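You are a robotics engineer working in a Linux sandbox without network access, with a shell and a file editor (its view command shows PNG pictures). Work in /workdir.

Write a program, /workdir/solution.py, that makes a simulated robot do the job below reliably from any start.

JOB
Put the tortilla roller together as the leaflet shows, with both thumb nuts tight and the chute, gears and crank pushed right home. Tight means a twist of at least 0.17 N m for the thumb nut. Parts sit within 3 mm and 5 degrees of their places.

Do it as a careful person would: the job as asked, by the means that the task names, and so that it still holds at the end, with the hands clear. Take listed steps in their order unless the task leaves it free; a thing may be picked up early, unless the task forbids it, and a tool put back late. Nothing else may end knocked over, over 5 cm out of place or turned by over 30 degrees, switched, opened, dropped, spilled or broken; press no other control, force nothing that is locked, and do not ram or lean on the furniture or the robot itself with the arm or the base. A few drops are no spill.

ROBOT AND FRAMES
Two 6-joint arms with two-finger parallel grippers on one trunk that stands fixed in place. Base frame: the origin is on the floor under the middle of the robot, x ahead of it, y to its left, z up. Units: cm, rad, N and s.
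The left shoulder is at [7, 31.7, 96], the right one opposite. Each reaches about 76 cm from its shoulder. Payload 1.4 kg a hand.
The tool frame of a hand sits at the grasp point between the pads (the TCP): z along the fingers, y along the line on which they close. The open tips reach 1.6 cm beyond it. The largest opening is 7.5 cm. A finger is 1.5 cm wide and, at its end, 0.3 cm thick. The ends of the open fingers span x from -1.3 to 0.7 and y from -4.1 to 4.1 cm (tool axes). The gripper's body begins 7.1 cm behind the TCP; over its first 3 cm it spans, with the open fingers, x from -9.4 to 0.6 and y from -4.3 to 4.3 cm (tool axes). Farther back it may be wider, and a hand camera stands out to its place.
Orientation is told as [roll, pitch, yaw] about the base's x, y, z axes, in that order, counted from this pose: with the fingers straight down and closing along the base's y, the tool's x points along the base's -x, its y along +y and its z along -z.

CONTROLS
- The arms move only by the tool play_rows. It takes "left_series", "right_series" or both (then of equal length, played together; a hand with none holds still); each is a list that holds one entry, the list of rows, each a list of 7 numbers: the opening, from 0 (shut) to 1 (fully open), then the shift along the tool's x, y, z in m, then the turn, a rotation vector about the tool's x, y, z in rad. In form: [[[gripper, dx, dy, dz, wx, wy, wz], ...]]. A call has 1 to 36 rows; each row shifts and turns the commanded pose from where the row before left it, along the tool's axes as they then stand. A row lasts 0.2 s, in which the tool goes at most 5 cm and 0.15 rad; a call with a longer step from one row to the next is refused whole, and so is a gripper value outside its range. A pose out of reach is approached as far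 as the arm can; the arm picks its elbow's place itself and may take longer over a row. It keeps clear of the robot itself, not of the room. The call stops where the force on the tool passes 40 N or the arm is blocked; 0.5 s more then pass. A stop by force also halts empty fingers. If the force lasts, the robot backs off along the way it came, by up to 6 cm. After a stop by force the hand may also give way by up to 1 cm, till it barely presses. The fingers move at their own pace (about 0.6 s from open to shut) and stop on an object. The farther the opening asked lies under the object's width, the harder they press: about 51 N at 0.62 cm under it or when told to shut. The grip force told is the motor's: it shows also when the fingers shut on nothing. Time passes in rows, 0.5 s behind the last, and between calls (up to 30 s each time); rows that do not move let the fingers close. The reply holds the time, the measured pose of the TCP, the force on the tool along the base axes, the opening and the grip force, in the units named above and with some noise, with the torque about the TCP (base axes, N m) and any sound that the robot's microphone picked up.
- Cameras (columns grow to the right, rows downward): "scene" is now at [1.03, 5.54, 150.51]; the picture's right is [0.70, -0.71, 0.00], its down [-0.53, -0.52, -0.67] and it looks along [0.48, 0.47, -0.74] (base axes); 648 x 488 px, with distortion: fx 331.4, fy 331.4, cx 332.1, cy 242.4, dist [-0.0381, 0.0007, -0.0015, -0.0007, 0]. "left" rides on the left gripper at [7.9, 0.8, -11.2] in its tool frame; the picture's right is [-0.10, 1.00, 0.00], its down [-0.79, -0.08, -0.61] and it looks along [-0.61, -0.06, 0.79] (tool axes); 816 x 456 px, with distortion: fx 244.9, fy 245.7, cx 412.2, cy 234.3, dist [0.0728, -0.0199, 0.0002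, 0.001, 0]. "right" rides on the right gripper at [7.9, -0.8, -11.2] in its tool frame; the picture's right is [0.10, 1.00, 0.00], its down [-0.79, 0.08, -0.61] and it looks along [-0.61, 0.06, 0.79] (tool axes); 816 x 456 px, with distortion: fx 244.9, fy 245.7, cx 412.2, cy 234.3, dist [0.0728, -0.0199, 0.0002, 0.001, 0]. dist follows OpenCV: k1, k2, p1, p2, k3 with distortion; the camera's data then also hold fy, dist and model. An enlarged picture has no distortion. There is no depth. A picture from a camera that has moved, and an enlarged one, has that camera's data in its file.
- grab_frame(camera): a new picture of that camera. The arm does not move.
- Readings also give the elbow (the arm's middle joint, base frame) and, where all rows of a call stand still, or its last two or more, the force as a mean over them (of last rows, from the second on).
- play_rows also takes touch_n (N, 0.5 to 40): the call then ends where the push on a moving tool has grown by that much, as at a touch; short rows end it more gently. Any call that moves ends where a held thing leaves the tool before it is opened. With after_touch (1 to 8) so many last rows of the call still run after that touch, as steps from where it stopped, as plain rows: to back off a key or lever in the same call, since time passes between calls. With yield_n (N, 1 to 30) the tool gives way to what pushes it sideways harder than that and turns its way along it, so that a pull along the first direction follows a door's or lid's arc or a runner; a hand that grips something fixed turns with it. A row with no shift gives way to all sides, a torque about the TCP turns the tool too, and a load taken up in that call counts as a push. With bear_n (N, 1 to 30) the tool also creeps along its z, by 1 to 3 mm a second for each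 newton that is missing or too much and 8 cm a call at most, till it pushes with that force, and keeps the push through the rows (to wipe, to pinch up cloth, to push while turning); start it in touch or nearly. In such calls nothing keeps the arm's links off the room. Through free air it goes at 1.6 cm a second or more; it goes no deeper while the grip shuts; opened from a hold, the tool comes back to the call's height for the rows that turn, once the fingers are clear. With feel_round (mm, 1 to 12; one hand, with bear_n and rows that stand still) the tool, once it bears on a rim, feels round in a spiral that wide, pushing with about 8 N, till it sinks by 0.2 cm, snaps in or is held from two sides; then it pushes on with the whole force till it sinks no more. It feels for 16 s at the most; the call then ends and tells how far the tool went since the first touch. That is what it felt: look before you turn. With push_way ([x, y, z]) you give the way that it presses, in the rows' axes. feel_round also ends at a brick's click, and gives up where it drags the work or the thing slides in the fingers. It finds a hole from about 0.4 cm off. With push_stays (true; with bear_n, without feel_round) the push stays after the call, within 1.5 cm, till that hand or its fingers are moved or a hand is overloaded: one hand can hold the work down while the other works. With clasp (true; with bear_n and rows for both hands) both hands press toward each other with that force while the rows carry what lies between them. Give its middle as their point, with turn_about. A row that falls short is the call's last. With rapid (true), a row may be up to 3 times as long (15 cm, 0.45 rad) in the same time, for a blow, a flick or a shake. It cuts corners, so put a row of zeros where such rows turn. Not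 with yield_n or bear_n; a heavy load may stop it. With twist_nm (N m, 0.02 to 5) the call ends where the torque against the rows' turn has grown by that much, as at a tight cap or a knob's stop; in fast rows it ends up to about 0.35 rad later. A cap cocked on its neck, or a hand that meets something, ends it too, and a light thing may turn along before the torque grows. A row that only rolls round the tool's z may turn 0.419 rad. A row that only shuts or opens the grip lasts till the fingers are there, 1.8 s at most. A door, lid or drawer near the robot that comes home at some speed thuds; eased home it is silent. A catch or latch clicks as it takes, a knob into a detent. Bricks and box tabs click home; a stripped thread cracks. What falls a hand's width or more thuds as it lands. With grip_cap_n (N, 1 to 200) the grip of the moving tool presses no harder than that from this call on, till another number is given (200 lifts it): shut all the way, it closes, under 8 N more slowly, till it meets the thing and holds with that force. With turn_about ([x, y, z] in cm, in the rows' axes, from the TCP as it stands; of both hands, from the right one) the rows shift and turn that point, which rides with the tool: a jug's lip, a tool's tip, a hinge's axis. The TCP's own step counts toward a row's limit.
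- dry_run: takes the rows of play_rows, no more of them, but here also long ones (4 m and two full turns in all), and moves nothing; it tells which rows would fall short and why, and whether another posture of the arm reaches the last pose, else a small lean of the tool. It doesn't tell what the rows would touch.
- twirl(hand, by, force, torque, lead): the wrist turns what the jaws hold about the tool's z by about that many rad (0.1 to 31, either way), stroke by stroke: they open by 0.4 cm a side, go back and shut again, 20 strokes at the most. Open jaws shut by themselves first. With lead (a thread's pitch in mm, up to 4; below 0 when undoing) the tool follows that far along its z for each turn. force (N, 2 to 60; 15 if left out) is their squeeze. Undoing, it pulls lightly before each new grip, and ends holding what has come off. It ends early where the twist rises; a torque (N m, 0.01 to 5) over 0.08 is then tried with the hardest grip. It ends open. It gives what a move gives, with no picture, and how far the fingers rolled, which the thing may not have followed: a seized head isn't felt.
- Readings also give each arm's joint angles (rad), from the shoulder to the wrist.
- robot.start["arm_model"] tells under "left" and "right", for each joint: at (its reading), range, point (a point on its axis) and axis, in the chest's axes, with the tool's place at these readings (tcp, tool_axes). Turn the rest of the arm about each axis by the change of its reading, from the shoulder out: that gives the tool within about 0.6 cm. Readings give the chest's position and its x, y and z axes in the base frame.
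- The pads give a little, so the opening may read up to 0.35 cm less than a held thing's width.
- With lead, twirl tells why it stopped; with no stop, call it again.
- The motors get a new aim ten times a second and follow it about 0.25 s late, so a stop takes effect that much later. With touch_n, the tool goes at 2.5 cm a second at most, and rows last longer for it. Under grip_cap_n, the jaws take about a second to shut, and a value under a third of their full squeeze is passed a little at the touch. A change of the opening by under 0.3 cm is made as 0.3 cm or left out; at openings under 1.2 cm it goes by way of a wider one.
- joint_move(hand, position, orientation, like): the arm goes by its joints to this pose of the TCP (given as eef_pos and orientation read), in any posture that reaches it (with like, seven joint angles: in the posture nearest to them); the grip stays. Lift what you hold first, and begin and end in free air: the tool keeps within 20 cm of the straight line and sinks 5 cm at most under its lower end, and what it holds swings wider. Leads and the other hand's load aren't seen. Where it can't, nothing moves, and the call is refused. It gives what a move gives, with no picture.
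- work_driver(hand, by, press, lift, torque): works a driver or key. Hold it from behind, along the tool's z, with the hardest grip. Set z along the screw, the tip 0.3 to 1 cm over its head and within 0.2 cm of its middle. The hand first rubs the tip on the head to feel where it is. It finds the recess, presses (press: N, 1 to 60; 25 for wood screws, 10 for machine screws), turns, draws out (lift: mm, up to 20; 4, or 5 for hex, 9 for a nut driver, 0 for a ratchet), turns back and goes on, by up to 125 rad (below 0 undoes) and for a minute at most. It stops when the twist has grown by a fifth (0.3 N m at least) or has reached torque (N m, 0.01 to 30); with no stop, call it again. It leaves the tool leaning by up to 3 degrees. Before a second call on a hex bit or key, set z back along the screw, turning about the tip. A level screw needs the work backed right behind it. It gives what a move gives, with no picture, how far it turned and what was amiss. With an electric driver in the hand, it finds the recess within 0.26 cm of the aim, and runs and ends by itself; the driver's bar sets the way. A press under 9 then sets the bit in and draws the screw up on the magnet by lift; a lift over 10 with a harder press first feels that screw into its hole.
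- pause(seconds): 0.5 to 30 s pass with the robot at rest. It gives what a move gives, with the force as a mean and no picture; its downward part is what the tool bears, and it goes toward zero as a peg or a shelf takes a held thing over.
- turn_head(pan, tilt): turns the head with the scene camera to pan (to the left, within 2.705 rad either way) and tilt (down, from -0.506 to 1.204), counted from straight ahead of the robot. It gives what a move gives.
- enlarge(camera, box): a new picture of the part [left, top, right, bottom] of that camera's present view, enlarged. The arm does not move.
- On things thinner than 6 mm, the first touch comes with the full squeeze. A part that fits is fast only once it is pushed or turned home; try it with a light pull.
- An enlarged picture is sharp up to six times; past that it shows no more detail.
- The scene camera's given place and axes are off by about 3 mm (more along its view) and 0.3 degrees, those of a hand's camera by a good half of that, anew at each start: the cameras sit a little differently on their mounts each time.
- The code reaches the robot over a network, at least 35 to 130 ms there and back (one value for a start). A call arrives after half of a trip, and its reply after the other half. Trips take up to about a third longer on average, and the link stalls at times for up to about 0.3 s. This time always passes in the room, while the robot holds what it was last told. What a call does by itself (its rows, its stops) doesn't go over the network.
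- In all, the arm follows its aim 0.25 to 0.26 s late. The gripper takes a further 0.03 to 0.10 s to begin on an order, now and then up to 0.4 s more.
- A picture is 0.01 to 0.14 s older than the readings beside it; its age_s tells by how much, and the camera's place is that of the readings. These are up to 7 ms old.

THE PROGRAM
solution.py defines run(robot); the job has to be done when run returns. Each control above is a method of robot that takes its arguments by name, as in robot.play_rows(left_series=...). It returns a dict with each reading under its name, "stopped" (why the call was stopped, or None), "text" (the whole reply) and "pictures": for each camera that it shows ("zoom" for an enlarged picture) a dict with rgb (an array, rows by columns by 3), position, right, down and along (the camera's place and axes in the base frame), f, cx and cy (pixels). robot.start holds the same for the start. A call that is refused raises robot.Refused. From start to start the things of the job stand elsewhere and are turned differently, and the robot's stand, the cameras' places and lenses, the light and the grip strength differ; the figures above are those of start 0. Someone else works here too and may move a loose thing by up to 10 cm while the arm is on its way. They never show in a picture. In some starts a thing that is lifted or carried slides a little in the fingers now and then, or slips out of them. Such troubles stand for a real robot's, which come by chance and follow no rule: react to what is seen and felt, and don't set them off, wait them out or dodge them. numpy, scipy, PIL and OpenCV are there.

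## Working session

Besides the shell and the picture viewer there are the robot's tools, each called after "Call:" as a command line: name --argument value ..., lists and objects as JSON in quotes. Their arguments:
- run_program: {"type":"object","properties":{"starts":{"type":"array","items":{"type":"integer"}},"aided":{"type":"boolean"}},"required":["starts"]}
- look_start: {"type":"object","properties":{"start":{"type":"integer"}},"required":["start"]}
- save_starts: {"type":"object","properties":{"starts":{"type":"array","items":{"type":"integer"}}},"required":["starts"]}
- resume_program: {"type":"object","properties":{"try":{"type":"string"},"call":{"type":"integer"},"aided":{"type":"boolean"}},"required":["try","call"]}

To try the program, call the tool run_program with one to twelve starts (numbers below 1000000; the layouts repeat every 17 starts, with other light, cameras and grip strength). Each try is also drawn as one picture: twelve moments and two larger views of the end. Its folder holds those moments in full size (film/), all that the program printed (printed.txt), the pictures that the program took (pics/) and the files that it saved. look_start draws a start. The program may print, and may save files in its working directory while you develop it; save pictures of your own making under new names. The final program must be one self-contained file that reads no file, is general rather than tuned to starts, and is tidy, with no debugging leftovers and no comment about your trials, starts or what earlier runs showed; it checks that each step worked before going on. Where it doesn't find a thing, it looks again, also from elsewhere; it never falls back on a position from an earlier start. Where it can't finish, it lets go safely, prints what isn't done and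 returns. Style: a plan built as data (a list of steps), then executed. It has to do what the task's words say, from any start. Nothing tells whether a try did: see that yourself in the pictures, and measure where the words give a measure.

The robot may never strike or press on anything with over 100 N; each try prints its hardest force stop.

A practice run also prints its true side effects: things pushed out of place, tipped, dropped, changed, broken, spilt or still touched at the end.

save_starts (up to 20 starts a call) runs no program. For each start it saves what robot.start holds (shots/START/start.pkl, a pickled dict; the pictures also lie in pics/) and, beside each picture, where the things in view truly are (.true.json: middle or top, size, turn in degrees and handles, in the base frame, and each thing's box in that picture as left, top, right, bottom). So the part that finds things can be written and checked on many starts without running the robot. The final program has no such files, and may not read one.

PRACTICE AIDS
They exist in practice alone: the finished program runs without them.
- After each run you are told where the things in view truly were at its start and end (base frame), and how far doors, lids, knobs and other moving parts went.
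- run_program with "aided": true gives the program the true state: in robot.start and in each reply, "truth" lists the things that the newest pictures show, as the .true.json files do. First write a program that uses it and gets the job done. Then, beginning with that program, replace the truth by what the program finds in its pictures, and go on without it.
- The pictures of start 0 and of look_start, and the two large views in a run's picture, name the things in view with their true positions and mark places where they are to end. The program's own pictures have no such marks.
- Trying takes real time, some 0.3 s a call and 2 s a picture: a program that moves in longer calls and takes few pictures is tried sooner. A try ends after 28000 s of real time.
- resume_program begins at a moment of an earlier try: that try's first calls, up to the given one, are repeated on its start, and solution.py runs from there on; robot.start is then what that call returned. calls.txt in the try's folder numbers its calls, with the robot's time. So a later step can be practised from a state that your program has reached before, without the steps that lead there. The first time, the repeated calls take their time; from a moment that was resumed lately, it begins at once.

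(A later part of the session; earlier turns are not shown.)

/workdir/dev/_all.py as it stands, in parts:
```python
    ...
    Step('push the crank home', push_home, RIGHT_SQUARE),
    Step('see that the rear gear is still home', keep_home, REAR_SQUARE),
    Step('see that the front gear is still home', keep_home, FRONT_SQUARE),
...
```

Call:
run_program --starts '[52,54,55,56,57,58,59,60,61,62]'

```text
start 52: the program ran to its end; ended at 1016 s after 606 calls; force stops 0; side effects: none; picture: runs/059_start52/film.png
truly, at the start (base frame, cm): tortilla chute middle [59.4, -10.7, 76.9], turned -92.0 degrees; plain roller middle [64.6, 35.9, 76.8], turned -87.0 degrees; forming roller middle [57.4, 35.1, 76.8], turned -87.0 degrees; bearing bar middle [69.0, 6.9, 75.0], turned -161.0 degrees; bearing bar middle [36.7, 12.9, 75.0], turned -118.0 degrees; roller gear middle [47.0, 42.5, 76.8], turned -55.0 degrees; roller gear middle [36.5, 26.2, 76.0], turned -37.0 degrees; roller crank middle [38.6, -25.3, 75.1], turned -92.0 degrees; dough hopper middle [54.3, -29.0, 77.9], turned -119.0 degrees; thumb nut middle [37.8, 6.0, 74.8], turned -88.0 degrees; thumb nut middle [41.1, -8.3, 74.8], turned 109.0 degrees
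truly, at the end (base frame, cm): tortilla chute middle [53.5, 7.8, 78.1], turned -90.0 degrees; plain roller middle [56.6, 8.2, 83.5], turned -90.0 degrees; forming roller middle [52.4, 7.9, 83.5], turned -90.0 degrees; bearing bar middle [54.5, 0.2, 85.2], turned -90.0 degrees; bearing bar middle [54.5, 15.8, 85.2], turned -90.0 degrees; roller gear middle [52.4, 17.5, 83.4], turned 90.0 degrees; roller gear middle [56.6, 17.5, 83.4], turned 90.0 degrees; roller crank middle [55.5, -3.9, 84.4], turned -90.0 degrees; dough hopper middle [54.6, 7.8, 87.1], turned -90.0 degrees; thumb nut middle [54.5, 15.8, 87.0], turned -149.0 degrees; thumb nut middle [54.5, 0.2, 87.0], turned 140.0 degrees
Setback at "set the hopper on the rods": the hopper is not where it was.
== end (call 604, t=1015, real 1301)
undone 0

start 54: the program ran to its end; ended at 1125 s after 724 calls; force stops 0; side effects: none; picture: runs/059_start54/film.png
truly, at the start (base frame, cm): tortilla chute middle [56.3, -21.6, 76.9], turned -89.0 degrees; plain roller middle [52.9, 30.1, 76.8], turned -83.0 degrees; forming roller middle [45.8, 28.7, 76.8], turned -83.0 degrees; bearing bar middle [40.6, 8.6, 75.0], turned -54.0 degrees; bearing bar middle [40.0, -21.2, 75.0], turned -73.0 degrees; roller gear middle [30.3, 35.6, 74.8], turned 23.0 degrees; roller gear middle [39.4, 22.6, 76.8], turned 160.0 degrees; roller crank middle [41.5, -35.9, 75.1], turned -75.0 degrees; dough hopper middle [73.1, -33.2, 77.9], turned 78.0 degrees; thumb nut middle [37.2, 1.0, 74.8], turned -127.0 degrees; thumb nut middle [39.3, -3.6, 74.8], turned 91.0 degrees; drying board middle [45.6, 28.8, 74.7], turned -83.0 degrees
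truly, at the end (base frame, cm): tortilla chute middle [53.4, -1.8, 78.1], turned -90.0 degrees; plain roller middle [56.6, -1.7, 83.5], turned -90.0 degrees; forming roller middle [52.4, -2.2, 83.5], turned -90.0 degrees; bearing bar middle [54.5, 5.7, 85.2], turned -90.0 degrees; bearing bar middle [54.5, -9.9, 85.2], turned -87.0 degrees; roller gear middle [52.4, 7.4, 83.4], turned 90.0 degrees; roller gear middle [56.6, 7.4, 83.4], turned -90.0 degrees; roller crank middle [55.5, -14.1, 84.4], turned -89.0 degrees; dough hopper middle [54.5, -2.1, 87.1], turned 90.0 degrees; thumb nut middle [54.5, 5.8, 87.0], turned -102.0 degrees; thumb nut middle [54.5, -9.8, 87.0], turned 82.0 degrees; drying board middle [45.6, 28.8, 74.7], turned -83.0 degrees
Setback at "put the crank on the forming roller": the end of the roller is not made out.
== end (call 722, t=1124, real 1513)
undone 0

start 55: the program ran to its end; ended at 993 s after 596 calls; force stops 0; side effects: none; picture: runs/059_start55/film.png
truly, at the start (base frame, cm): tortilla chute middle [57.0, -10.9, 76.9], turned -78.0 degrees; plain roller middle [60.1, 36.4, 76.8], turned -77.0 degrees; forming roller middle [53.2, 34.3, 76.8], turned -77.0 degrees; bearing bar middle [35.6, 17.8, 75.0], turned -171.0 degrees; bearing bar middle [37.9, -11.1, 75.0], turned 47.0 degrees; roller gear middle [44.2, 52.5, 76.1], turned -1.0 degrees; roller gear middle [45.5, 34.9, 76.8], turned 70.0 degrees; roller crank middle [40.3, -20.3, 75.1], turned -81.0 degrees; dough hopper middle [62.4, -29.6, 77.9], turned 179.0 degrees; thumb nut middle [37.2, 6.4, 74.8], turned -78.0 degrees; thumb nut middle [38.1, 2.0, 74.8], turned -18.0 degrees; drying board middle [52.9, 34.5, 74.7], turned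 -77.0 degrees
truly, at the end (base frame, cm): tortilla chute middle [53.4, 7.8, 78.1], turned -90.0 degrees; plain roller middle [56.6, 8.2, 83.5], turned -90.0 degrees; forming roller middle [52.4, 7.8, 83.5], turned -90.0 degrees; bearing bar middle [54.5, 15.8, 85.2], turned -90.0 degrees; bearing bar middle [54.5, 0.2, 85.2], turned 89.0 degrees; roller gear middle [52.4, 17.5, 83.4], turned 90.0 degrees; roller gear middle [56.6, 17.4, 83.4], turned -90.0 degrees; roller crank middle [55.5, -4.0, 84.4], turned -90.0 degrees; dough hopper middle [54.5, 7.9, 87.1], turned -90.0 degrees; thumb nut middle [54.5, 15.8, 87.0], turned -44.0 degrees; thumb nut middle [54.5, 0.2, 87.0], turned -80.0 degrees; drying board middle [52.9, 34.5, 74.7], turned -77.0 degrees
== end (call 594, t=992, real 1271)
undone 0

start 56: the program ran to its end; ended at 1254 s after 705 calls; force stops 0; side effects: none; picture: runs/059_start56/film.png
truly, at the start (base frame, cm): tortilla chute middle [55.2, -9.3, 76.9], turned -94.0 degrees; plain roller middle [66.0, 24.9, 76.0], turned -129.0 degrees; forming roller middle [51.2, 35.3, 76.8], turned -90.0 degrees; bearing bar middle [35.1, 3.1, 75.0], turned -5.0 degrees; bearing bar middle [41.8, 15.0, 75.1], turned -89.0 degrees; roller gear middle [43.8, 39.0, 76.8], turned -90.0 degrees; roller gear middle [43.4, 34.8, 76.8], turned 19.0 degrees; roller crank middle [37.7, -11.2, 75.1], turned -60.0 degrees; dough hopper middle [56.7, -30.6, 77.9], turned 86.0 degrees; thumb nut middle [36.9, 28.2, 74.8], turned 66.0 degrees; thumb nut middle [49.5, 20.2, 74.8], turned 58.0 degrees; drying board middle [51.0, 35.5, 74.7], turned -90.0 degrees
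truly, at the end (base frame, cm): tortilla chute middle [53.4, 7.8, 78.1], turned -90.0 degrees; plain roller middle [56.6, 8.2, 83.5], turned -90.0 degrees; forming roller middle [52.4, 7.8, 83.5], turned -90.0 degrees; bearing bar middle [54.5, 15.9, 85.2], turned 88.0 degrees; bearing bar middle [54.5, 0.2, 85.2], turned -90.0 degrees; roller gear middle [52.4, 17.6, 83.4], turned 88.0 degrees; roller gear middle [56.6, 17.5, 83.4], turned -92.0 degrees; roller crank middle [55.5, -4.0, 84.4], turned -90.0 degrees; dough hopper middle [54.6, 8.1, 87.1], turned 90.0 degrees; thumb nut middle [54.5, 0.2, 87.0], turned -47.0 degrees; thumb nut middle [54.5, 15.8, 87.0], turned 70.0 degrees; drying board middle [51.0, 35.5, 74.7], turned -90.0 degrees
Setback at "lay the plain roller in the rear slots": the plain roller is not where it was.
Setback at "lay the forming roller in the front slots": the left arm was stopped: stopped in row 5 (left hand): the held thing left the tool; the commanded pose is now the measured one.
Setback at "put a bearing bar on the right wall": the left arm was stopped: stopped in row 4 (left hand): the held thing left the tool; the commanded pose is now the measured one.
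Setback at "put a gear on the forming roller": the gear has slipped.
== end (call 703, t=1253, real 1621)
undone 0

start 57: the program ran to its end; ended at 1050 s after 597 calls; force stops 0; side effects: none; picture: runs/059_start57/film.png
truly, at the start (base frame, cm): tortilla chute middle [57.4, -18.9, 76.9], turned 64.0 degrees; plain roller middle [66.6, 30.7, 76.8], turned -87.0 degrees; forming roller middle [59.4, 29.8, 76.8], turned -87.0 degrees; bearing bar middle [36.7, -9.7, 75.0], turned -93.0 degrees; bearing bar middle [38.0, 20.9, 75.0], turned 53.0 degrees; roller gear middle [51.8, 33.1, 76.8], turned -87.0 degrees; roller gear middle [52.2, 26.2, 76.8], turned -87.0 degrees; roller crank middle [38.8, -19.1, 75.1], turned -97.0 degrees; dough hopper middle [41.9, -37.2, 77.9], turned -180.0 degrees; thumb nut middle [37.0, 2.7, 74.8], turned 35.0 degrees; thumb nut middle [36.0, -5.2, 74.8], turned -46.0 degrees; drying board middle [59.2, 30.0, 74.7], turned -87.0 degrees
truly, at the end (base frame, cm): tortilla chute middle [53.4, 2.9, 78.1], turned -89.0 degrees; plain roller middle [56.6, 3.3, 83.5], turned -90.0 degrees; forming roller middle [52.4, 2.9, 83.5], turned -90.0 degrees; bearing bar middle [54.5, -4.7, 85.2], turned -89.0 degrees; bearing bar middle [54.5, 10.8, 85.2], turned 90.0 degrees; roller gear middle [52.4, 12.5, 83.4], turned 90.0 degrees; roller gear middle [56.6, 12.5, 83.4], turned -90.0 degrees; roller crank middle [55.5, -9.0, 84.4], turned -90.0 degrees; dough hopper middle [54.5, 2.8, 87.1], turned -90.0 degrees; thumb nut middle [54.5, 10.8, 87.0], turned -15.0 degrees; thumb nut middle [54.5, -4.8, 87.0], turned 169.0 degrees
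Setback at "set the chute on the base": the right arm finds no free way.
== end (call 595, t=1049, real 1429)
undone 0

start 58: the program ran to its end; ended at 1202 s after 674 calls; force stops 0; side effects: none; picture: runs/059_start58/film.png
truly, at the start (base frame, cm): tortilla chute middle [55.4, -14.8, 76.9], turned -94.0 degrees; plain roller middle [75.9, 40.2, 76.0], turned 111.0 degrees; forming roller middle [56.0, 29.6, 76.8], turned -77.0 degrees; bearing bar middle [36.9, 15.2, 75.0], turned 140.0 degrees; bearing bar middle [42.8, -12.0, 75.0], turned -34.0 degrees; roller gear middle [36.4, 28.0, 76.0], turned 69.0 degrees; roller gear middle [49.6, 24.7, 76.8], turned -77.0 degrees; roller crank middle [42.7, -30.2, 75.1], turned -77.0 degrees; dough hopper middle [58.2, -32.9, 77.9], turned 78.0 degrees; thumb nut middle [41.6, 4.8, 74.8], turned -101.0 degrees; thumb nut middle [38.6, -0.6, 74.8], turned -127.0 degrees; drying board middle [55.8, 29.7, 74.7], turned -77.0 degrees
truly, at the end (base frame, cm): tortilla chute middle [53.4, 2.8, 78.1], turned -90.0 degrees; plain roller middle [56.6, 3.2, 83.5], turned -90.0 degrees; forming roller middle [52.4, 2.9, 83.5], turned -90.0 degrees; bearing bar middle [54.5, 10.7, 85.2], turned 87.0 degrees; bearing bar middle [54.5, -4.8, 85.2], turned -90.0 degrees; roller gear middle [52.4, 12.5, 83.4], turned -93.0 degrees; roller gear middle [56.6, 12.4, 83.4], turned -91.0 degrees; roller crank middle [55.5, -9.0, 84.4], turned -90.0 degrees; dough hopper middle [54.5, 3.0, 87.1], turned 90.0 degrees; thumb nut middle [54.5, -4.8, 87.0], turned -54.0 degrees; thumb nut middle [54.5, 10.8, 87.0], turned -92.0 degrees
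Setback at "put a bearing bar on the right wall": the right arm was stopped: stopped in row 4 (right hand): the held thing left the tool; the commanded pose is now the measured one.
Setback at "put a bearing bar on the right wall": no bar is to be seen.
Setback at "put the crank on the forming roller": the crank is not where it was.
== end (call 672, t=1201, real 1620)
undone 0

start 59: the program ran to its end; ended at 1054 s after 600 calls; force stops 0; side effects: none; picture: runs/059_start59/film.png
truly, at the start (base frame, cm): tortilla chute middle [59.6, -10.2, 76.9], turned 124.0 degrees; plain roller middle [71.1, 27.2, 76.0], turned 83.0 degrees; forming roller middle [51.5, 32.5, 76.8], turned -79.0 degrees; bearing bar middle [33.3, 6.2, 75.0], turned 153.0 degrees; bearing bar middle [43.1, -0.7, 75.0], turned 45.0 degrees; roller gear middle [43.6, 34.7, 76.8], turned -79.0 degrees; roller gear middle [45.8, 22.3, 76.8], turned 105.0 degrees; roller crank middle [42.3, -9.4, 75.1], turned -84.0 degrees; dough hopper middle [58.2, -30.5, 77.9], turned -136.0 degrees; thumb nut middle [34.9, 13.5, 74.8], turned 149.0 degrees; thumb nut middle [40.9, 6.8, 74.8], turned -167.0 degrees; drying board middle [51.3, 32.6, 74.7], turned -79.0 degrees
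truly, at the end (base frame, cm): tortilla chute middle [53.5, 7.8, 78.1], turned -90.0 degrees; plain roller middle [56.6, 8.3, 83.5], turned -90.0 degrees; forming roller middle [52.4, 7.8, 83.5], turned -90.0 degrees; bearing bar middle [54.5, 15.8, 85.2], turned -93.0 degrees; bearing bar middle [54.5, 0.3, 85.2], turned 89.0 degrees; roller gear middle [52.4, 17.6, 83.4], turned 90.0 degrees; roller gear middle [56.6, 17.4, 83.4], turned 89.0 degrees; roller crank middle [55.5, -3.9, 84.4], turned -89.0 degrees; dough hopper middle [54.6, 7.9, 87.1], turned -90.0 degrees; thumb nut middle [54.5, 15.8, 87.0], turned 72.0 degrees; thumb nut middle [54.5, 0.2, 87.0], turned -142.0 degrees; drying board middle [51.4, 32.6, 74.7], turned -79.0 degrees
== end (call 598, t=1053, real 1414)
undone 0

start 60: the program ran to its end; ended at 1113 s after 673 calls; force stops 0; side effects: none; picture: runs/059_start60/film.png
truly, at the start (base frame, cm): tortilla chute middle [62.7, -9.8, 76.9], turned -173.0 degrees; plain roller middle [56.3, 40.9, 76.8], turned -89.0 degrees; forming roller middle [49.6, 34.6, 76.8], turned -88.0 degrees; bearing bar middle [37.8, 2.6, 75.0], turned 57.0 degrees; bearing bar middle [36.1, -23.7, 75.0], turned -48.0 degrees; roller gear middle [34.9, 45.1, 76.0], turned 76.0 degrees; roller gear middle [42.3, 31.1, 76.8], turned -88.0 degrees; roller crank middle [37.2, -14.0, 75.1], turned -74.0 degrees; dough hopper middle [61.6, -28.9, 77.9], turned 106.0 degrees; thumb nut middle [39.0, 19.8, 74.8], turned 134.0 degrees; thumb nut middle [40.7, 12.3, 74.8], turned 152.0 degrees; drying board middle [49.4, 34.8, 74.7], turned -88.0 degrees
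truly, at the end (base frame, cm): tortilla chute middle [53.3, 8.0, 78.1], turned -89.0 degrees; plain roller middle [56.6, 8.2, 83.5], turned -90.0 degrees; forming roller middle [52.4, 7.7, 83.5], turned -90.0 degrees; bearing bar middle [54.5, 15.7, 85.2], turned 90.0 degrees; bearing bar middle [54.5, 0.2, 85.2], turned -90.0 degrees; roller gear middle [52.4, 17.5, 83.4], turned -90.0 degrees; roller gear middle [56.6, 17.4, 83.4], turned -90.0 degrees; roller crank middle [55.5, -4.0, 84.4], turned -91.0 degrees; dough hopper middle [54.5, 8.2, 87.1], turned 90.0 degrees; thumb nut middle [54.5, 15.8, 87.0], turned 144.0 degrees; thumb nut middle [54.5, 0.2, 87.0], turned 112.0 degrees; drying board middle [49.4, 34.8, 74.7], turned -88.0 degrees
Setback at "lay the forming roller in the front slots": the left arm was stopped: stopped in row 6 (left hand): the held thing left the tool; the commanded pose is now the measured one.
Setback at "start a thumb nut on the right stud": the nut is not where it was.
== end (call 671, t=1112, real 1486)
undone 0

start 61: the program ran to its end; ended at 1000 s after 595 calls; force stops 0; side effects: none; picture: runs/059_start61/film.png
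truly, at the start (base frame, cm): tortilla chute middle [57.5, -11.4, 76.9], turned -79.0 degrees; plain roller middle [69.9, 33.0, 76.0], turned -102.0 degrees; forming roller middle [44.8, 36.7, 76.8], turned -80.0 degrees; bearing bar middle [32.3, -1.8, 75.0], turned 171.0 degrees; bearing bar middle [38.1, -3.6, 75.0], turned 170.0 degrees; roller gear middle [37.1, 36.8, 76.8], turned -90.0 degrees; roller gear middle [38.0, 32.2, 76.8], turned -80.0 degrees; roller crank middle [40.8, -20.4, 75.1], turned -61.0 degrees; dough hopper middle [57.9, -28.5, 77.9], turned 87.0 degrees; thumb nut middle [36.5, 14.5, 74.8], turned 12.0 degrees; thumb nut middle [37.5, 4.4, 74.8], turned 103.0 degrees; drying board middle [44.5, 36.8, 74.7], turned -80.0 degrees
truly, at the end (base frame, cm): tortilla chute middle [53.4, 7.8, 78.1], turned -90.0 degrees; plain roller middle [56.6, 8.2, 83.5], turned -90.0 degrees; forming roller middle [52.4, 7.8, 83.5], turned -90.0 degrees; bearing bar middle [54.5, 0.1, 85.2], turned -90.0 degrees; bearing bar middle [54.5, 15.8, 85.2], turned -90.0 degrees; roller gear middle [52.4, 17.5, 83.4], turned 90.0 degrees; roller gear middle [56.6, 17.5, 83.4], turned 90.0 degrees; roller crank middle [55.5, -4.0, 84.4], turned -90.0 degrees; dough hopper middle [54.5, 7.9, 87.1], turned 90.0 degrees; thumb nut middle [54.5, 15.8, 87.0], turned -63.0 degrees; thumb nut middle [54.5, 0.2, 87.0], turned -15.0 degrees; drying board middle [44.5, 36.8, 74.7], turned -80.0 degrees
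Setback at "tighten the right thumb nut": the nut is not made out on its stud.
Setback at "tighten the right thumb nut": the nut is not made out on its stud.
== end (call 593, t=999, real 1274)
undone 0

start 62: the program ran to its end; ended at 1143 s after 652 calls; force stops 0; side effects: none; picture: runs/059_start62/film.png
truly, at the start (base frame, cm): tortilla chute middle [60.9, -9.0, 76.9], turned 85.0 degrees; plain roller middle [58.6, 39.5, 76.8], turned -82.0 degrees; forming roller middle [51.5, 38.1, 76.8], turned -82.0 degrees; bearing bar middle [46.8, -7.8, 75.0], turned -100.0 degrees; bearing bar middle [36.7, -2.5, 75.0], turned -33.0 degrees; roller gear middle [44.3, 36.1, 76.8], turned -55.0 degrees; roller gear middle [44.1, 30.1, 76.8], turned 170.0 degrees; roller crank middle [43.5, -23.8, 75.1], turned -62.0 degrees; dough hopper middle [63.1, -27.0, 77.9], turned 62.0 degrees; thumb nut middle [45.2, 22.0, 74.8], turned -28.0 degrees; thumb nut middle [36.6, 18.5, 74.8], turned 60.0 degrees; drying board middle [51.2, 38.3, 74.7], turned -82.0 degrees
truly, at the end (base frame, cm): tortilla chute middle [53.4, 8.0, 78.1], turned -89.0 degrees; plain roller middle [56.6, 8.2, 83.5], turned -90.0 degrees; forming roller middle [52.4, 7.9, 83.5], turned -90.0 degrees; bearing bar middle [54.5, 0.2, 85.2], turned -90.0 degrees; bearing bar middle [54.5, 15.8, 85.2], turned 90.0 degrees; roller gear middle [52.4, 17.5, 83.4], turned 90.0 degrees; roller gear middle [56.6, 17.5, 83.4], turned -90.0 degrees; roller crank middle [55.5, -4.0, 84.4], turned -90.0 degrees; dough hopper middle [54.6, 7.8, 87.1], turned 90.0 degrees; thumb nut middle [54.5, 15.8, 87.0], turned -17.0 degrees; thumb nut middle [54.5, 0.2, 87.0],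 turned -53.0 degrees; drying board middle [51.3, 38.3, 74.7], turned -82.0 degrees
Setback at "put a bearing bar on the left wall": the left arm was stopped: stopped in row 8 (left hand): the held thing left the tool; the commanded pose is now the measured one.
Setback at "put a bearing bar on the right wall": no bar is to be seen.
Setback at "start a thumb nut on the left stud": the nut is not where it was.
== end (call 650, t=1142, real 1500)
undone 0
```

```bash
cd /workdir; cp -r src /tmp/src_59; for k in 52 54 55 56 57 58 59 60 61 62; do echo "--- $k"; awk '/^== see that the rear/{f=1} f' runs/059_start$k/log.txt | grep -E "^==|gauge|let go|  at |  led" | cut -c1-110 | sed 's/(call.*//' | tr '\n' '|' | sed 's/== see that the //g; s/is still home//g; s/  */ /g'; echo; done
```

```text
--- 52
rear gear | gauge rear square 0.04|front gear | gauge front square 0.07|crank | gauge right square -0.01|== set the hopper on the rods |== set the hopper on the rods AFTER SETBACK | at [ 0.47 -0.49 13.24] [ -2.5 -0.3 179.8] True| at [-0.07 0.02 13.74] [ -0.2 0.2 -179.9] True| at [ 0.13 -0.13 11.55] [ 0.3 -0.4 -179.9] True| at [-0.01 0.03 10.72] [ 0.3 0.1 179.9] True| led [-0.08 0.06 9.24] [ -0.2 -0. -179.9] f=[-0.7 -0.2 1.1]| at [-0.05 0.04 9.21] [ 0. -0.1 180. ] True| let go [-0.05 0.04 9.21] [ 0. -0.1 180. ]| gauge rods 0.09|== end |
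--- 54
rear gear | gauge rear square -0.06|front gear | gauge front square -0.03|crank | gauge right square 0.14| gauge right square 0.14|== set the hopper on the rods | at [ 0.41 -0.4 12.91] [ -2. -1.1 179.9] True| at [ 0.12 -0.02 13.86] [ -0.1 -0.5 179.7] True| at [-0. -0.1 11.58] [ 0. -0.1 -180. ] True| at [ 0.04 0.06 10.63] [ 0. 0.2 179.9] True| led [-0.06 0.02 9.18] [ -0. -0.1 -179.9] f=[-0.6 -1. 2.4]| at [0.03 0.05 9.19] [ -0. -0. 180.] True| let go [0.03 0.05 9.19] [ -0. -0. 180.]| gauge rods 0.10|== end |
--- 55
rear gear | gauge rear square -0.04|front gear | gauge front square 0.03|crank | gauge right square -0.02|== set the hopper on the rods | at [ 0.57 -0.53 13.07] [ -2.5 1.1 179.3] True| at [ 0.04 0.09 13.76] [ 0.2 0.3 -180. ] True| at [ 0.1 -0. 11.54] [ 0.1 0.1 179.7] True| at [-0.03 0.03 10.62] [ 0.4 -0.4 -179.8] True| led [-0.14 0.07 9.29] [ -0.7 0.6 -179.8] f=[0.8 0. 1.6]| at [-0.04 0.07 9.26] [ 0.4 -0.7 179.9] True| let go [-0.04 0.07 9.26] [ 0.4 -0.7 179.9]| gauge rods 0.02|== end |
--- 56
rear gear | gauge rear square 0.02|front gear | gauge front square 0.19| gauge front square 0.16|crank | gauge right square 0.05|== set the hopper on the rods | at [ 0.47 -0.29 13.41] [-0.7 -1.7 0.8] True| at [-0. 0.12 13.57] [-0.1 0.1 -0.4] True| at [-0.04 -0.08 11.64] [-0.2 0.3 -0. ] True| at [-0.09 -0.06 10.7 ] [-0.3 0.1 0.3] True| led [-0.07 0.1 9.21] [0.3 0.1 0.1] f=[-1.1 -0.6 0.7]| at [-0.05 0.12 9.2 ] [0.2 0. 0.1] True| let go [-0.05 0.12 9.2 ] [0.2 0. 0.1]| gauge rods 0.04|== end |
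--- 57
rear gear | gauge rear square 0.03|front gear | gauge front square 0.20| gauge front square 0.04|crank | gauge right square 0.02|== set the hopper on the rods | at [ 0.45 -0.45 13.1 ] [ -1.9 1. 179.9] True| at [ 0.01 -0.11 13.63] [ 0.1 0.2 179.6] True| at [ 0.06 0.04 11.76] [ 0. 0.3 -179.9] True| at [ 0.06 0.02 10.53] [ -0.4 0.3 180. ] True| led [0.02 0.05 9.21] [ 0.2 -0.5 179.9] f=[1.4 1.4 2.6]| at [0.04 0.05 9.17] [ 0.2 -0.5 179.9] True| let go [0.04 0.05 9.17] [ 0.2 -0.5 179.9]| gauge rods 0.09|== end |
--- 58
rear gear | gauge rear square -0.08|front gear | gauge front square 0.20| gauge front square 0.10|crank | gauge right square 0.02|== set the hopper on the rods | at [ 0.21 -0.71 13.37] [ 1.5 0.3 -179.9] True| at [ 0.17 0.05 13.72] [ -0.5 -0.7 179.9] True| at [ 0.2 0.1 11.52] [ -0.1 0.1 179.6] True| at [-0.02 0.01 10.71] [ 0.3 0. -179.9] True| led [-0.11 0.12 9.24] [ -0.1 -0. -179.8] f=[0. 0.3 2.6]| at [-0.21 0.02 9.08] [ -0.1 -0.2 -179.9] True| let go [-0.21 0.02 9.08] [ -0.1 -0.2 -179.9]| gauge rods 0.08|== end |
--- 59
rear gear | gauge rear square -0.08|front gear | gauge front square 0.12|crank | gauge right square -0.04|== set the hopper on the rods | at [ 0.26 -0.47 13.19] [ 1.9 -0.1 -179.7] True| at [ 0.24 0.25 13.82] [ -0. -0.2 179.9] True| at [ 0.06 -0.09 13.6 ] [ -0.5 0.2 179.9] True| at [ 0.02 -0.17 11.34] [ -0.3 0.3 180. ] True| at [-0.04 0.1 10.74] [ -0.1 0.2 179.9] True| led [0.06 0.13 9.24] [ -0.1 -0.1 179.8] f=[-1.9 -0.8 1.7]| at [-0.02 0.06 9.24] [ 0. -0.1 179.9] True| let go [-0.02 0.06 9.24] [ 0. -0.1 179.9]| gauge rods 0.11|== end |
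--- 60
rear gear | gauge rear square -0.07|front gear | gauge front square -0.03|crank | gauge right square 0.00|== set the hopper on the rods | at [ 0.35 -0.65 13.25] [-1. -1.4 1.2] True| at [-0.01 0.06 13.87] [ 0.4 -0.1 0.1] True| at [-0.15 0.03 11.47] [-0.3 0.2 -0.1] True| at [-0.04 0.12 10.6 ] [ 0.2 -0.1 -0.4] True| led [-0.06 0.09 9.22] [0.1 0.1 0.3] f=[-0.2 0.6 0.4]| at [-0.2 0.07 9.23] [-0. 0.1 0.4] True| let go [-0.2 0.07 9.23] [-0. 0.1 0.4]| gauge rods 0.03|== end |
--- 61
rear gear | gauge rear square 0.00|front gear | gauge front square 0.04|crank | gauge right square 0.07|== set the hopper on the rods | at [ 0.13 -0.2 13.25] [ 1. -0. -179.7] True| at [ 0.03 -0.07 13.77] [ -0.4 0.1 179.8] True| at [ 0.26 0.06 11.38] [ -0.6 0.1 179.6] True| at [-0.19 0.01 10.82] [ -0.8 0. -179.7] True| led [0.03 0.07 9.22] [ 0.1 0.4 -180. ] f=[-0.5 0.9 0.3]| at [0.02 0.05 9.19] [ -0. 0.3 -180. ] True| let go [0.02 0.05 9.19] [ -0. 0.3 -180. ]| gauge rods 0.05|== end |
--- 62
rear gear | gauge rear square 0.04|front gear | gauge front square 0.16| gauge front square 0.06|crank | gauge right square 0.03|== set the hopper on the rods | at [ 0.61 -0.24 13.22] [ -2.3 -0.5 179.4] True| at [ 0. -0.09 13.73] [ 0.1 -0.2 -179.8] True| at [ 0.18 -0.02 11.46] [ 0.4 0. -180. ] True| at [-0.04 0.15 10.67] [ -0.1 0.4 -180. ] True| led [ 0.03 -0.01 9.25] [ -0. -0. 180.] f=[ 0.4 -0.4 -0.5]| at [ 0.07 -0.01 9.23] [ -0.1 -0.1 179.9] True| let go [ 0.07 -0.01 9.23] [ -0.1 -0.1 179.9]| gauge rods 0.07|== end |
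```

```bash
cd /workdir; awk '/^== tighten the right/{f=1} /^== put a gear on the plain/{f=0} f' runs/059_start61/log.txt | grep -E "^==|fit#|Setback|gauge" | cut -c1-130 | head -70
```

```text
== tighten the right thumb nut (call 280, t=516, real 710)
   fit#272 frame m=0.82 w=0.79 n=319 d=[0.04 0.26 0.06] [0.6 0.8 0.1] 0.2s
   fit#273 frame m=0.82 w=0.78 n=320 d=[0.04 0.26 0.06] [0.6 0.8 0.1] 0.1s
   fit#274 nut m=0.71 w=0.69 n=450 d=[ 0.05 -0.08 -0.04] [0.3 0.2 5.6] 0.1s
   fit#275 nut m=0.72 w=0.70 n=450 d=[ 0.03 -0.05 -0.04] [0.3 0.1 4.4] 0.1s
   fit#276 nut m=0.71 w=0.69 n=451 d=[ 0.05 -0.07 -0.04] [ 0.2  0.2 -1. ] 0.1s
   fit#277 frame m=0.05 w=0.04 n=349 d=[-0.38  0.42  0.3 ] [ 1.   1.2 -0.1] 0.2s
   fit#278 frame m=0.05 w=0.03 n=404 d=[-0.1   0.12 -0.17] [ 0.2  0.4 -0. ] 0.1s
   fit#279 frame m=0.05 w=0.04 n=347 d=[-0.41  0.47  0.23] [ 0.6  1.2 -0.1] 0.1s
   fit#280 frame m=0.07 w=0.05 n=433 d=[ 0.57 -0.26  0.71] [-0.2  0.5 -1.8] 0.1s
   fit#281 frame m=0.17 w=0.14 n=403 d=[-0.94  0.24 -0.36] [ 0.1  2.8 -0.4] 0.1s
   fit#282 frame m=0.06 w=0.04 n=344 d=[-0.41  0.5   0.22] [ 0.7  1.2 -0.1] 0.1s
   fit#283 frame m=0.03 w=0.02 n=326 d=[0.07 0.19 0.34] [ 0.4 -0.3  0.1] 0.1s
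   fit#284 frame m=0.05 w=0.05 n=423 d=[ 0.35 -0.22 -0.03] [-0.3 -1.2  0.3] 0.1s
   fit#285 nut m=0.70 w=0.68 n=359 d=[ 0.01  0.08 -0.04] [-0.1  0.7  9.4] 0.2s
   fit#286 nut m=0.71 w=0.66 n=398 d=[ 0.04  0.07 -0.04] [0.  0.4 5.9] 0.1s
   fit#287 nut m=0.70 w=0.68 n=358 d=[ 0.01  0.09 -0.05] [-0.1  0.7  1.9] 0.1s
   fit#288 frame m=0.67 w=0.65 n=372 d=[-0.06  0.15  0.07] [0.5 0.5 0.1] 0.2s
   fit#289 frame m=0.67 w=0.65 n=371 d=[-0.06  0.15  0.07] [0.5 0.5 0.1] 0.1s
   fit#290 nut m=0.76 w=0.71 n=463 d=[-0.    0.05 -0.01] [-0.9  0.   0.7] 0.2s
   fit#291 nut m=0.76 w=0.76 n=462 d=[-0.02  0.06 -0.01] [-0.9 -0.1 -2.8] 0.1s
   fit#292 nut m=0.71 w=0.70 n=359 d=[-0.01  0.08 -0.01] [-0.9  0.1 -1.5] 0.1s
   fit#293 frame m=0.24 w=0.05 n=444 d=[-0.77 -0.11 -0.16] [-0.3  2.1 -0.6] 0.2s
   fit#294 frame m=0.05 w=0.02 n=437 d=[ 0.09 -0.27  0.19] [-0.4  0.4 -0.7] 0.1s
   fit#295 frame m=0.07 w=0.04 n=388 d=[-0.28  0.08  0.25] [ 0.2  0.5 -0. ] 0.1s
   fit#296 frame m=0.04 w=0.03 n=398 d=[ 0.71 -0.14  0.37] [-0.3 -1.5 -0.2] 0.1s
   fit#297 frame m=0.55 w=0.51 n=426 d=[-0.87 -0.21 -0.81] [0.  2.1 0.4] 0.1s
   fit#298 nut m=0.34 w=0.33 n=401 d=[ 0.08 -0.05  0.2 ] [-4.3 -0.8  0.7] 0.1s
   fit#299 nut m=0.31 w=0.26 n=361 d=[ 0.06 -0.09  0.2 ] [-4.3 -1.1 -7.8] 0.1s
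   fit#300 nut m=0.31 w=0.26 n=363 d=[ 0.07 -0.15  0.21] [-4.4 -0.9 -4.1] 0.0s
   fit#301 frame m=0.06 w=0.03 n=345 d=[-0.25  0.   -0.17] [-0.1 -0.   0.5] 0.1s
   fit#302 frame m=0.07 w=0.03 n=363 d=[-0.06  0.09 -0.18] [ 0.2 -0.2  0.6] 0.1s
   fit#303 frame m=0.12 w=0.08 n=333 d=[0.27 0.08 0.38] [ 0.  -1.1  0.6] 0.1s
   fit#304 frame m=0.34 w=0.14 n=327 d=[0.73 0.23 0.38] [ 0.2 -1.4 -0.2] 0.1s
   fit#305 frame m=0.07 w=0.04 n=351 d=[-0.21  0.02 -0.2 ] [-0.2 -0.1  0.5] 0.1s
   fit#306 frame m=0.10 w=0.07 n=337 d=[0.26 0.13 0.39] [ 0.2 -1.1  0.6] 0.1s
   fit#307 frame m=0.33 w=0.11 n=323 d=[0.75 0.21 0.28] [ 0.2 -1.3 -0.3] 0.1s
   fit#308 frame m=0.05 w=0.04 n=368 d=[-0.42 -0.32 -0.44] [-1.   1.2 -0.6] 0.1s
   fit#309 nut m=0.15 w=0.14 n=420 d=[0.21 0.07 0.28] [-0.5 -1.3  2.1] 0.2s
   fit#310 nut m=0.16 w=0.14 n=455 d=[0.21 0.02 0.29] [-0.6 -1.2  8.1] 0.1s
   fit#311 nut m=0.15 w=0.14 n=421 d=[0.2  0.   0.29] [-0.8 -0.7 -0.9] 0.1s
   fit#312 frame m=0.72 w=0.67 n=508 d=[-0.   -0.    0.01] [ 0. -0.  0.] 0.1s
   fit#313 nut m=0.88 w=0.85 n=110 d=[ 0.02 -0.01  0.07] [ 0. -0. -0.] 0.1s
   fit#314 nut m=0.88 w=0.85 n=110 d=[ 0.03 -0.01  0.2 ] [ 0.  0. -0.] 0.0s
   fit#315 nut m=0.89 w=0.86 n=110 d=[ 0.   -0.01 -0.21] [ 0. -0. -0.] 0.0s
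   fit#316 nut m=0.89 w=0.86 n=109 d=[-0.03 -0.01 -0.62] [ 0.  -0.1  0. ] 0.0s
   fit#317 nut m=0.46 w=0.39 n=110 d=[ 0.   -0.04  0.02] [ 0.2  0.1 -0. ] 0.0s
   fit#318 nut m=0.46 w=0.38 n=111 d=[-0.03 -0.03 -0.39] [0.2 0.1 0. ] 0.0s
 gauge right stud 0.24
Setback at "tighten the right thumb nut": the nut is not made out on its stud.
== tighten the right thumb nut AFTER SETBACK (call 364, t=653, real 840)
   fit#319 frame m=0.69 w=0.66 n=372 d=[-0.28  0.   -0.36] [ 0.2  1.3 -0. ] 0.2s
   fit#320 frame m=0.69 w=0.65 n=372 d=[-0.28  0.   -0.36] [ 0.2  1.3 -0. ] 0.1s
   fit#321 nut m=0.14 w=0.13 n=418 d=[ 0.08 -0.06  0.28] [0.8 0.  3.3] 0.2s
   fit#322 nut m=0.15 w=0.13 n=450 d=[ 0.09 -0.05  0.27] [ 1.  -0.4  7.3] 0.1s
   fit#323 nut m=0.13 w=0.12 n=420 d=[ 0.08 -0.1   0.28] [ 1.   0.4 -3.1] 0.1s
   fit#324 frame m=0.20 w=0.15 n=332 d=[ 0.06 -0.02  0.11] [-0.  -0.7  0.5] 0.1s
   fit#325 frame m=0.20 w=0.15 n=329 d=[ 0.07 -0.03  0.1 ] [-0.1 -0.8  0.5] 0.1s
   fit#326 frame m=0.20 w=0.16 n=326 d=[0.06 0.   0.1 ] [-0.  -0.8  0.4] 0.1s
   fit#327 frame m=0.20 w=0.16 n=329 d=[ 0.07 -0.02  0.1 ] [-0.1 -0.8  0.4] 0.1s
   fit#328 frame m=0.20 w=0.15 n=334 d=[ 0.07 -0.02  0.09] [-0.1 -0.8  0.4] 0.1s
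   fit#329 frame m=0.20 w=0.16 n=327 d=[ 0.08 -0.04  0.1 ] [-0.1 -0.8  0.5] 0.1s
   fit#330 frame m=0.20 w=0.16 n=333 d=[ 0.06 -0.01  0.09] [-0.1 -0.8  0.4] 0.1s
   fit#331 frame m=0.20 w=0.15 n=324 d=[ 0.07 -0.03  0.1 ] [-0.1 -0.8  0.4] 0.1s
   fit#332 nut m=0.21 w=0.20 n=448 d=[ 0.2  -0.06  0.52] [ 2.8 -1.7 -1.4] 0.2s
   fit#333 nut m=0.22 w=0.20 n=446 d=[ 0.17 -0.11  0.55] [2.8 0.2 6.1] 0.1s
   fit#334 nut m=0.17 w=0.15 n=446 d=[ 0.15 -0.12  0.55] [ 2.5 -0.   6.3] 0.1s
   fit#335 frame m=0.71 w=0.67 n=503 d=[-0.   -0.01 -0.  ] [0. 0. 0.] 0.2s
   fit#336 nut m=0.88 w=0.85 n=110 d=[ 0.03 -0.01  0.2 ] [ 0.  0. -0.] 0.1s
   fit#337 nut m=0.88 w=0.85 n=110 d=[ 0.03 -0.01  0.2 ] [ 0.  0. -0.] 0.0s
```

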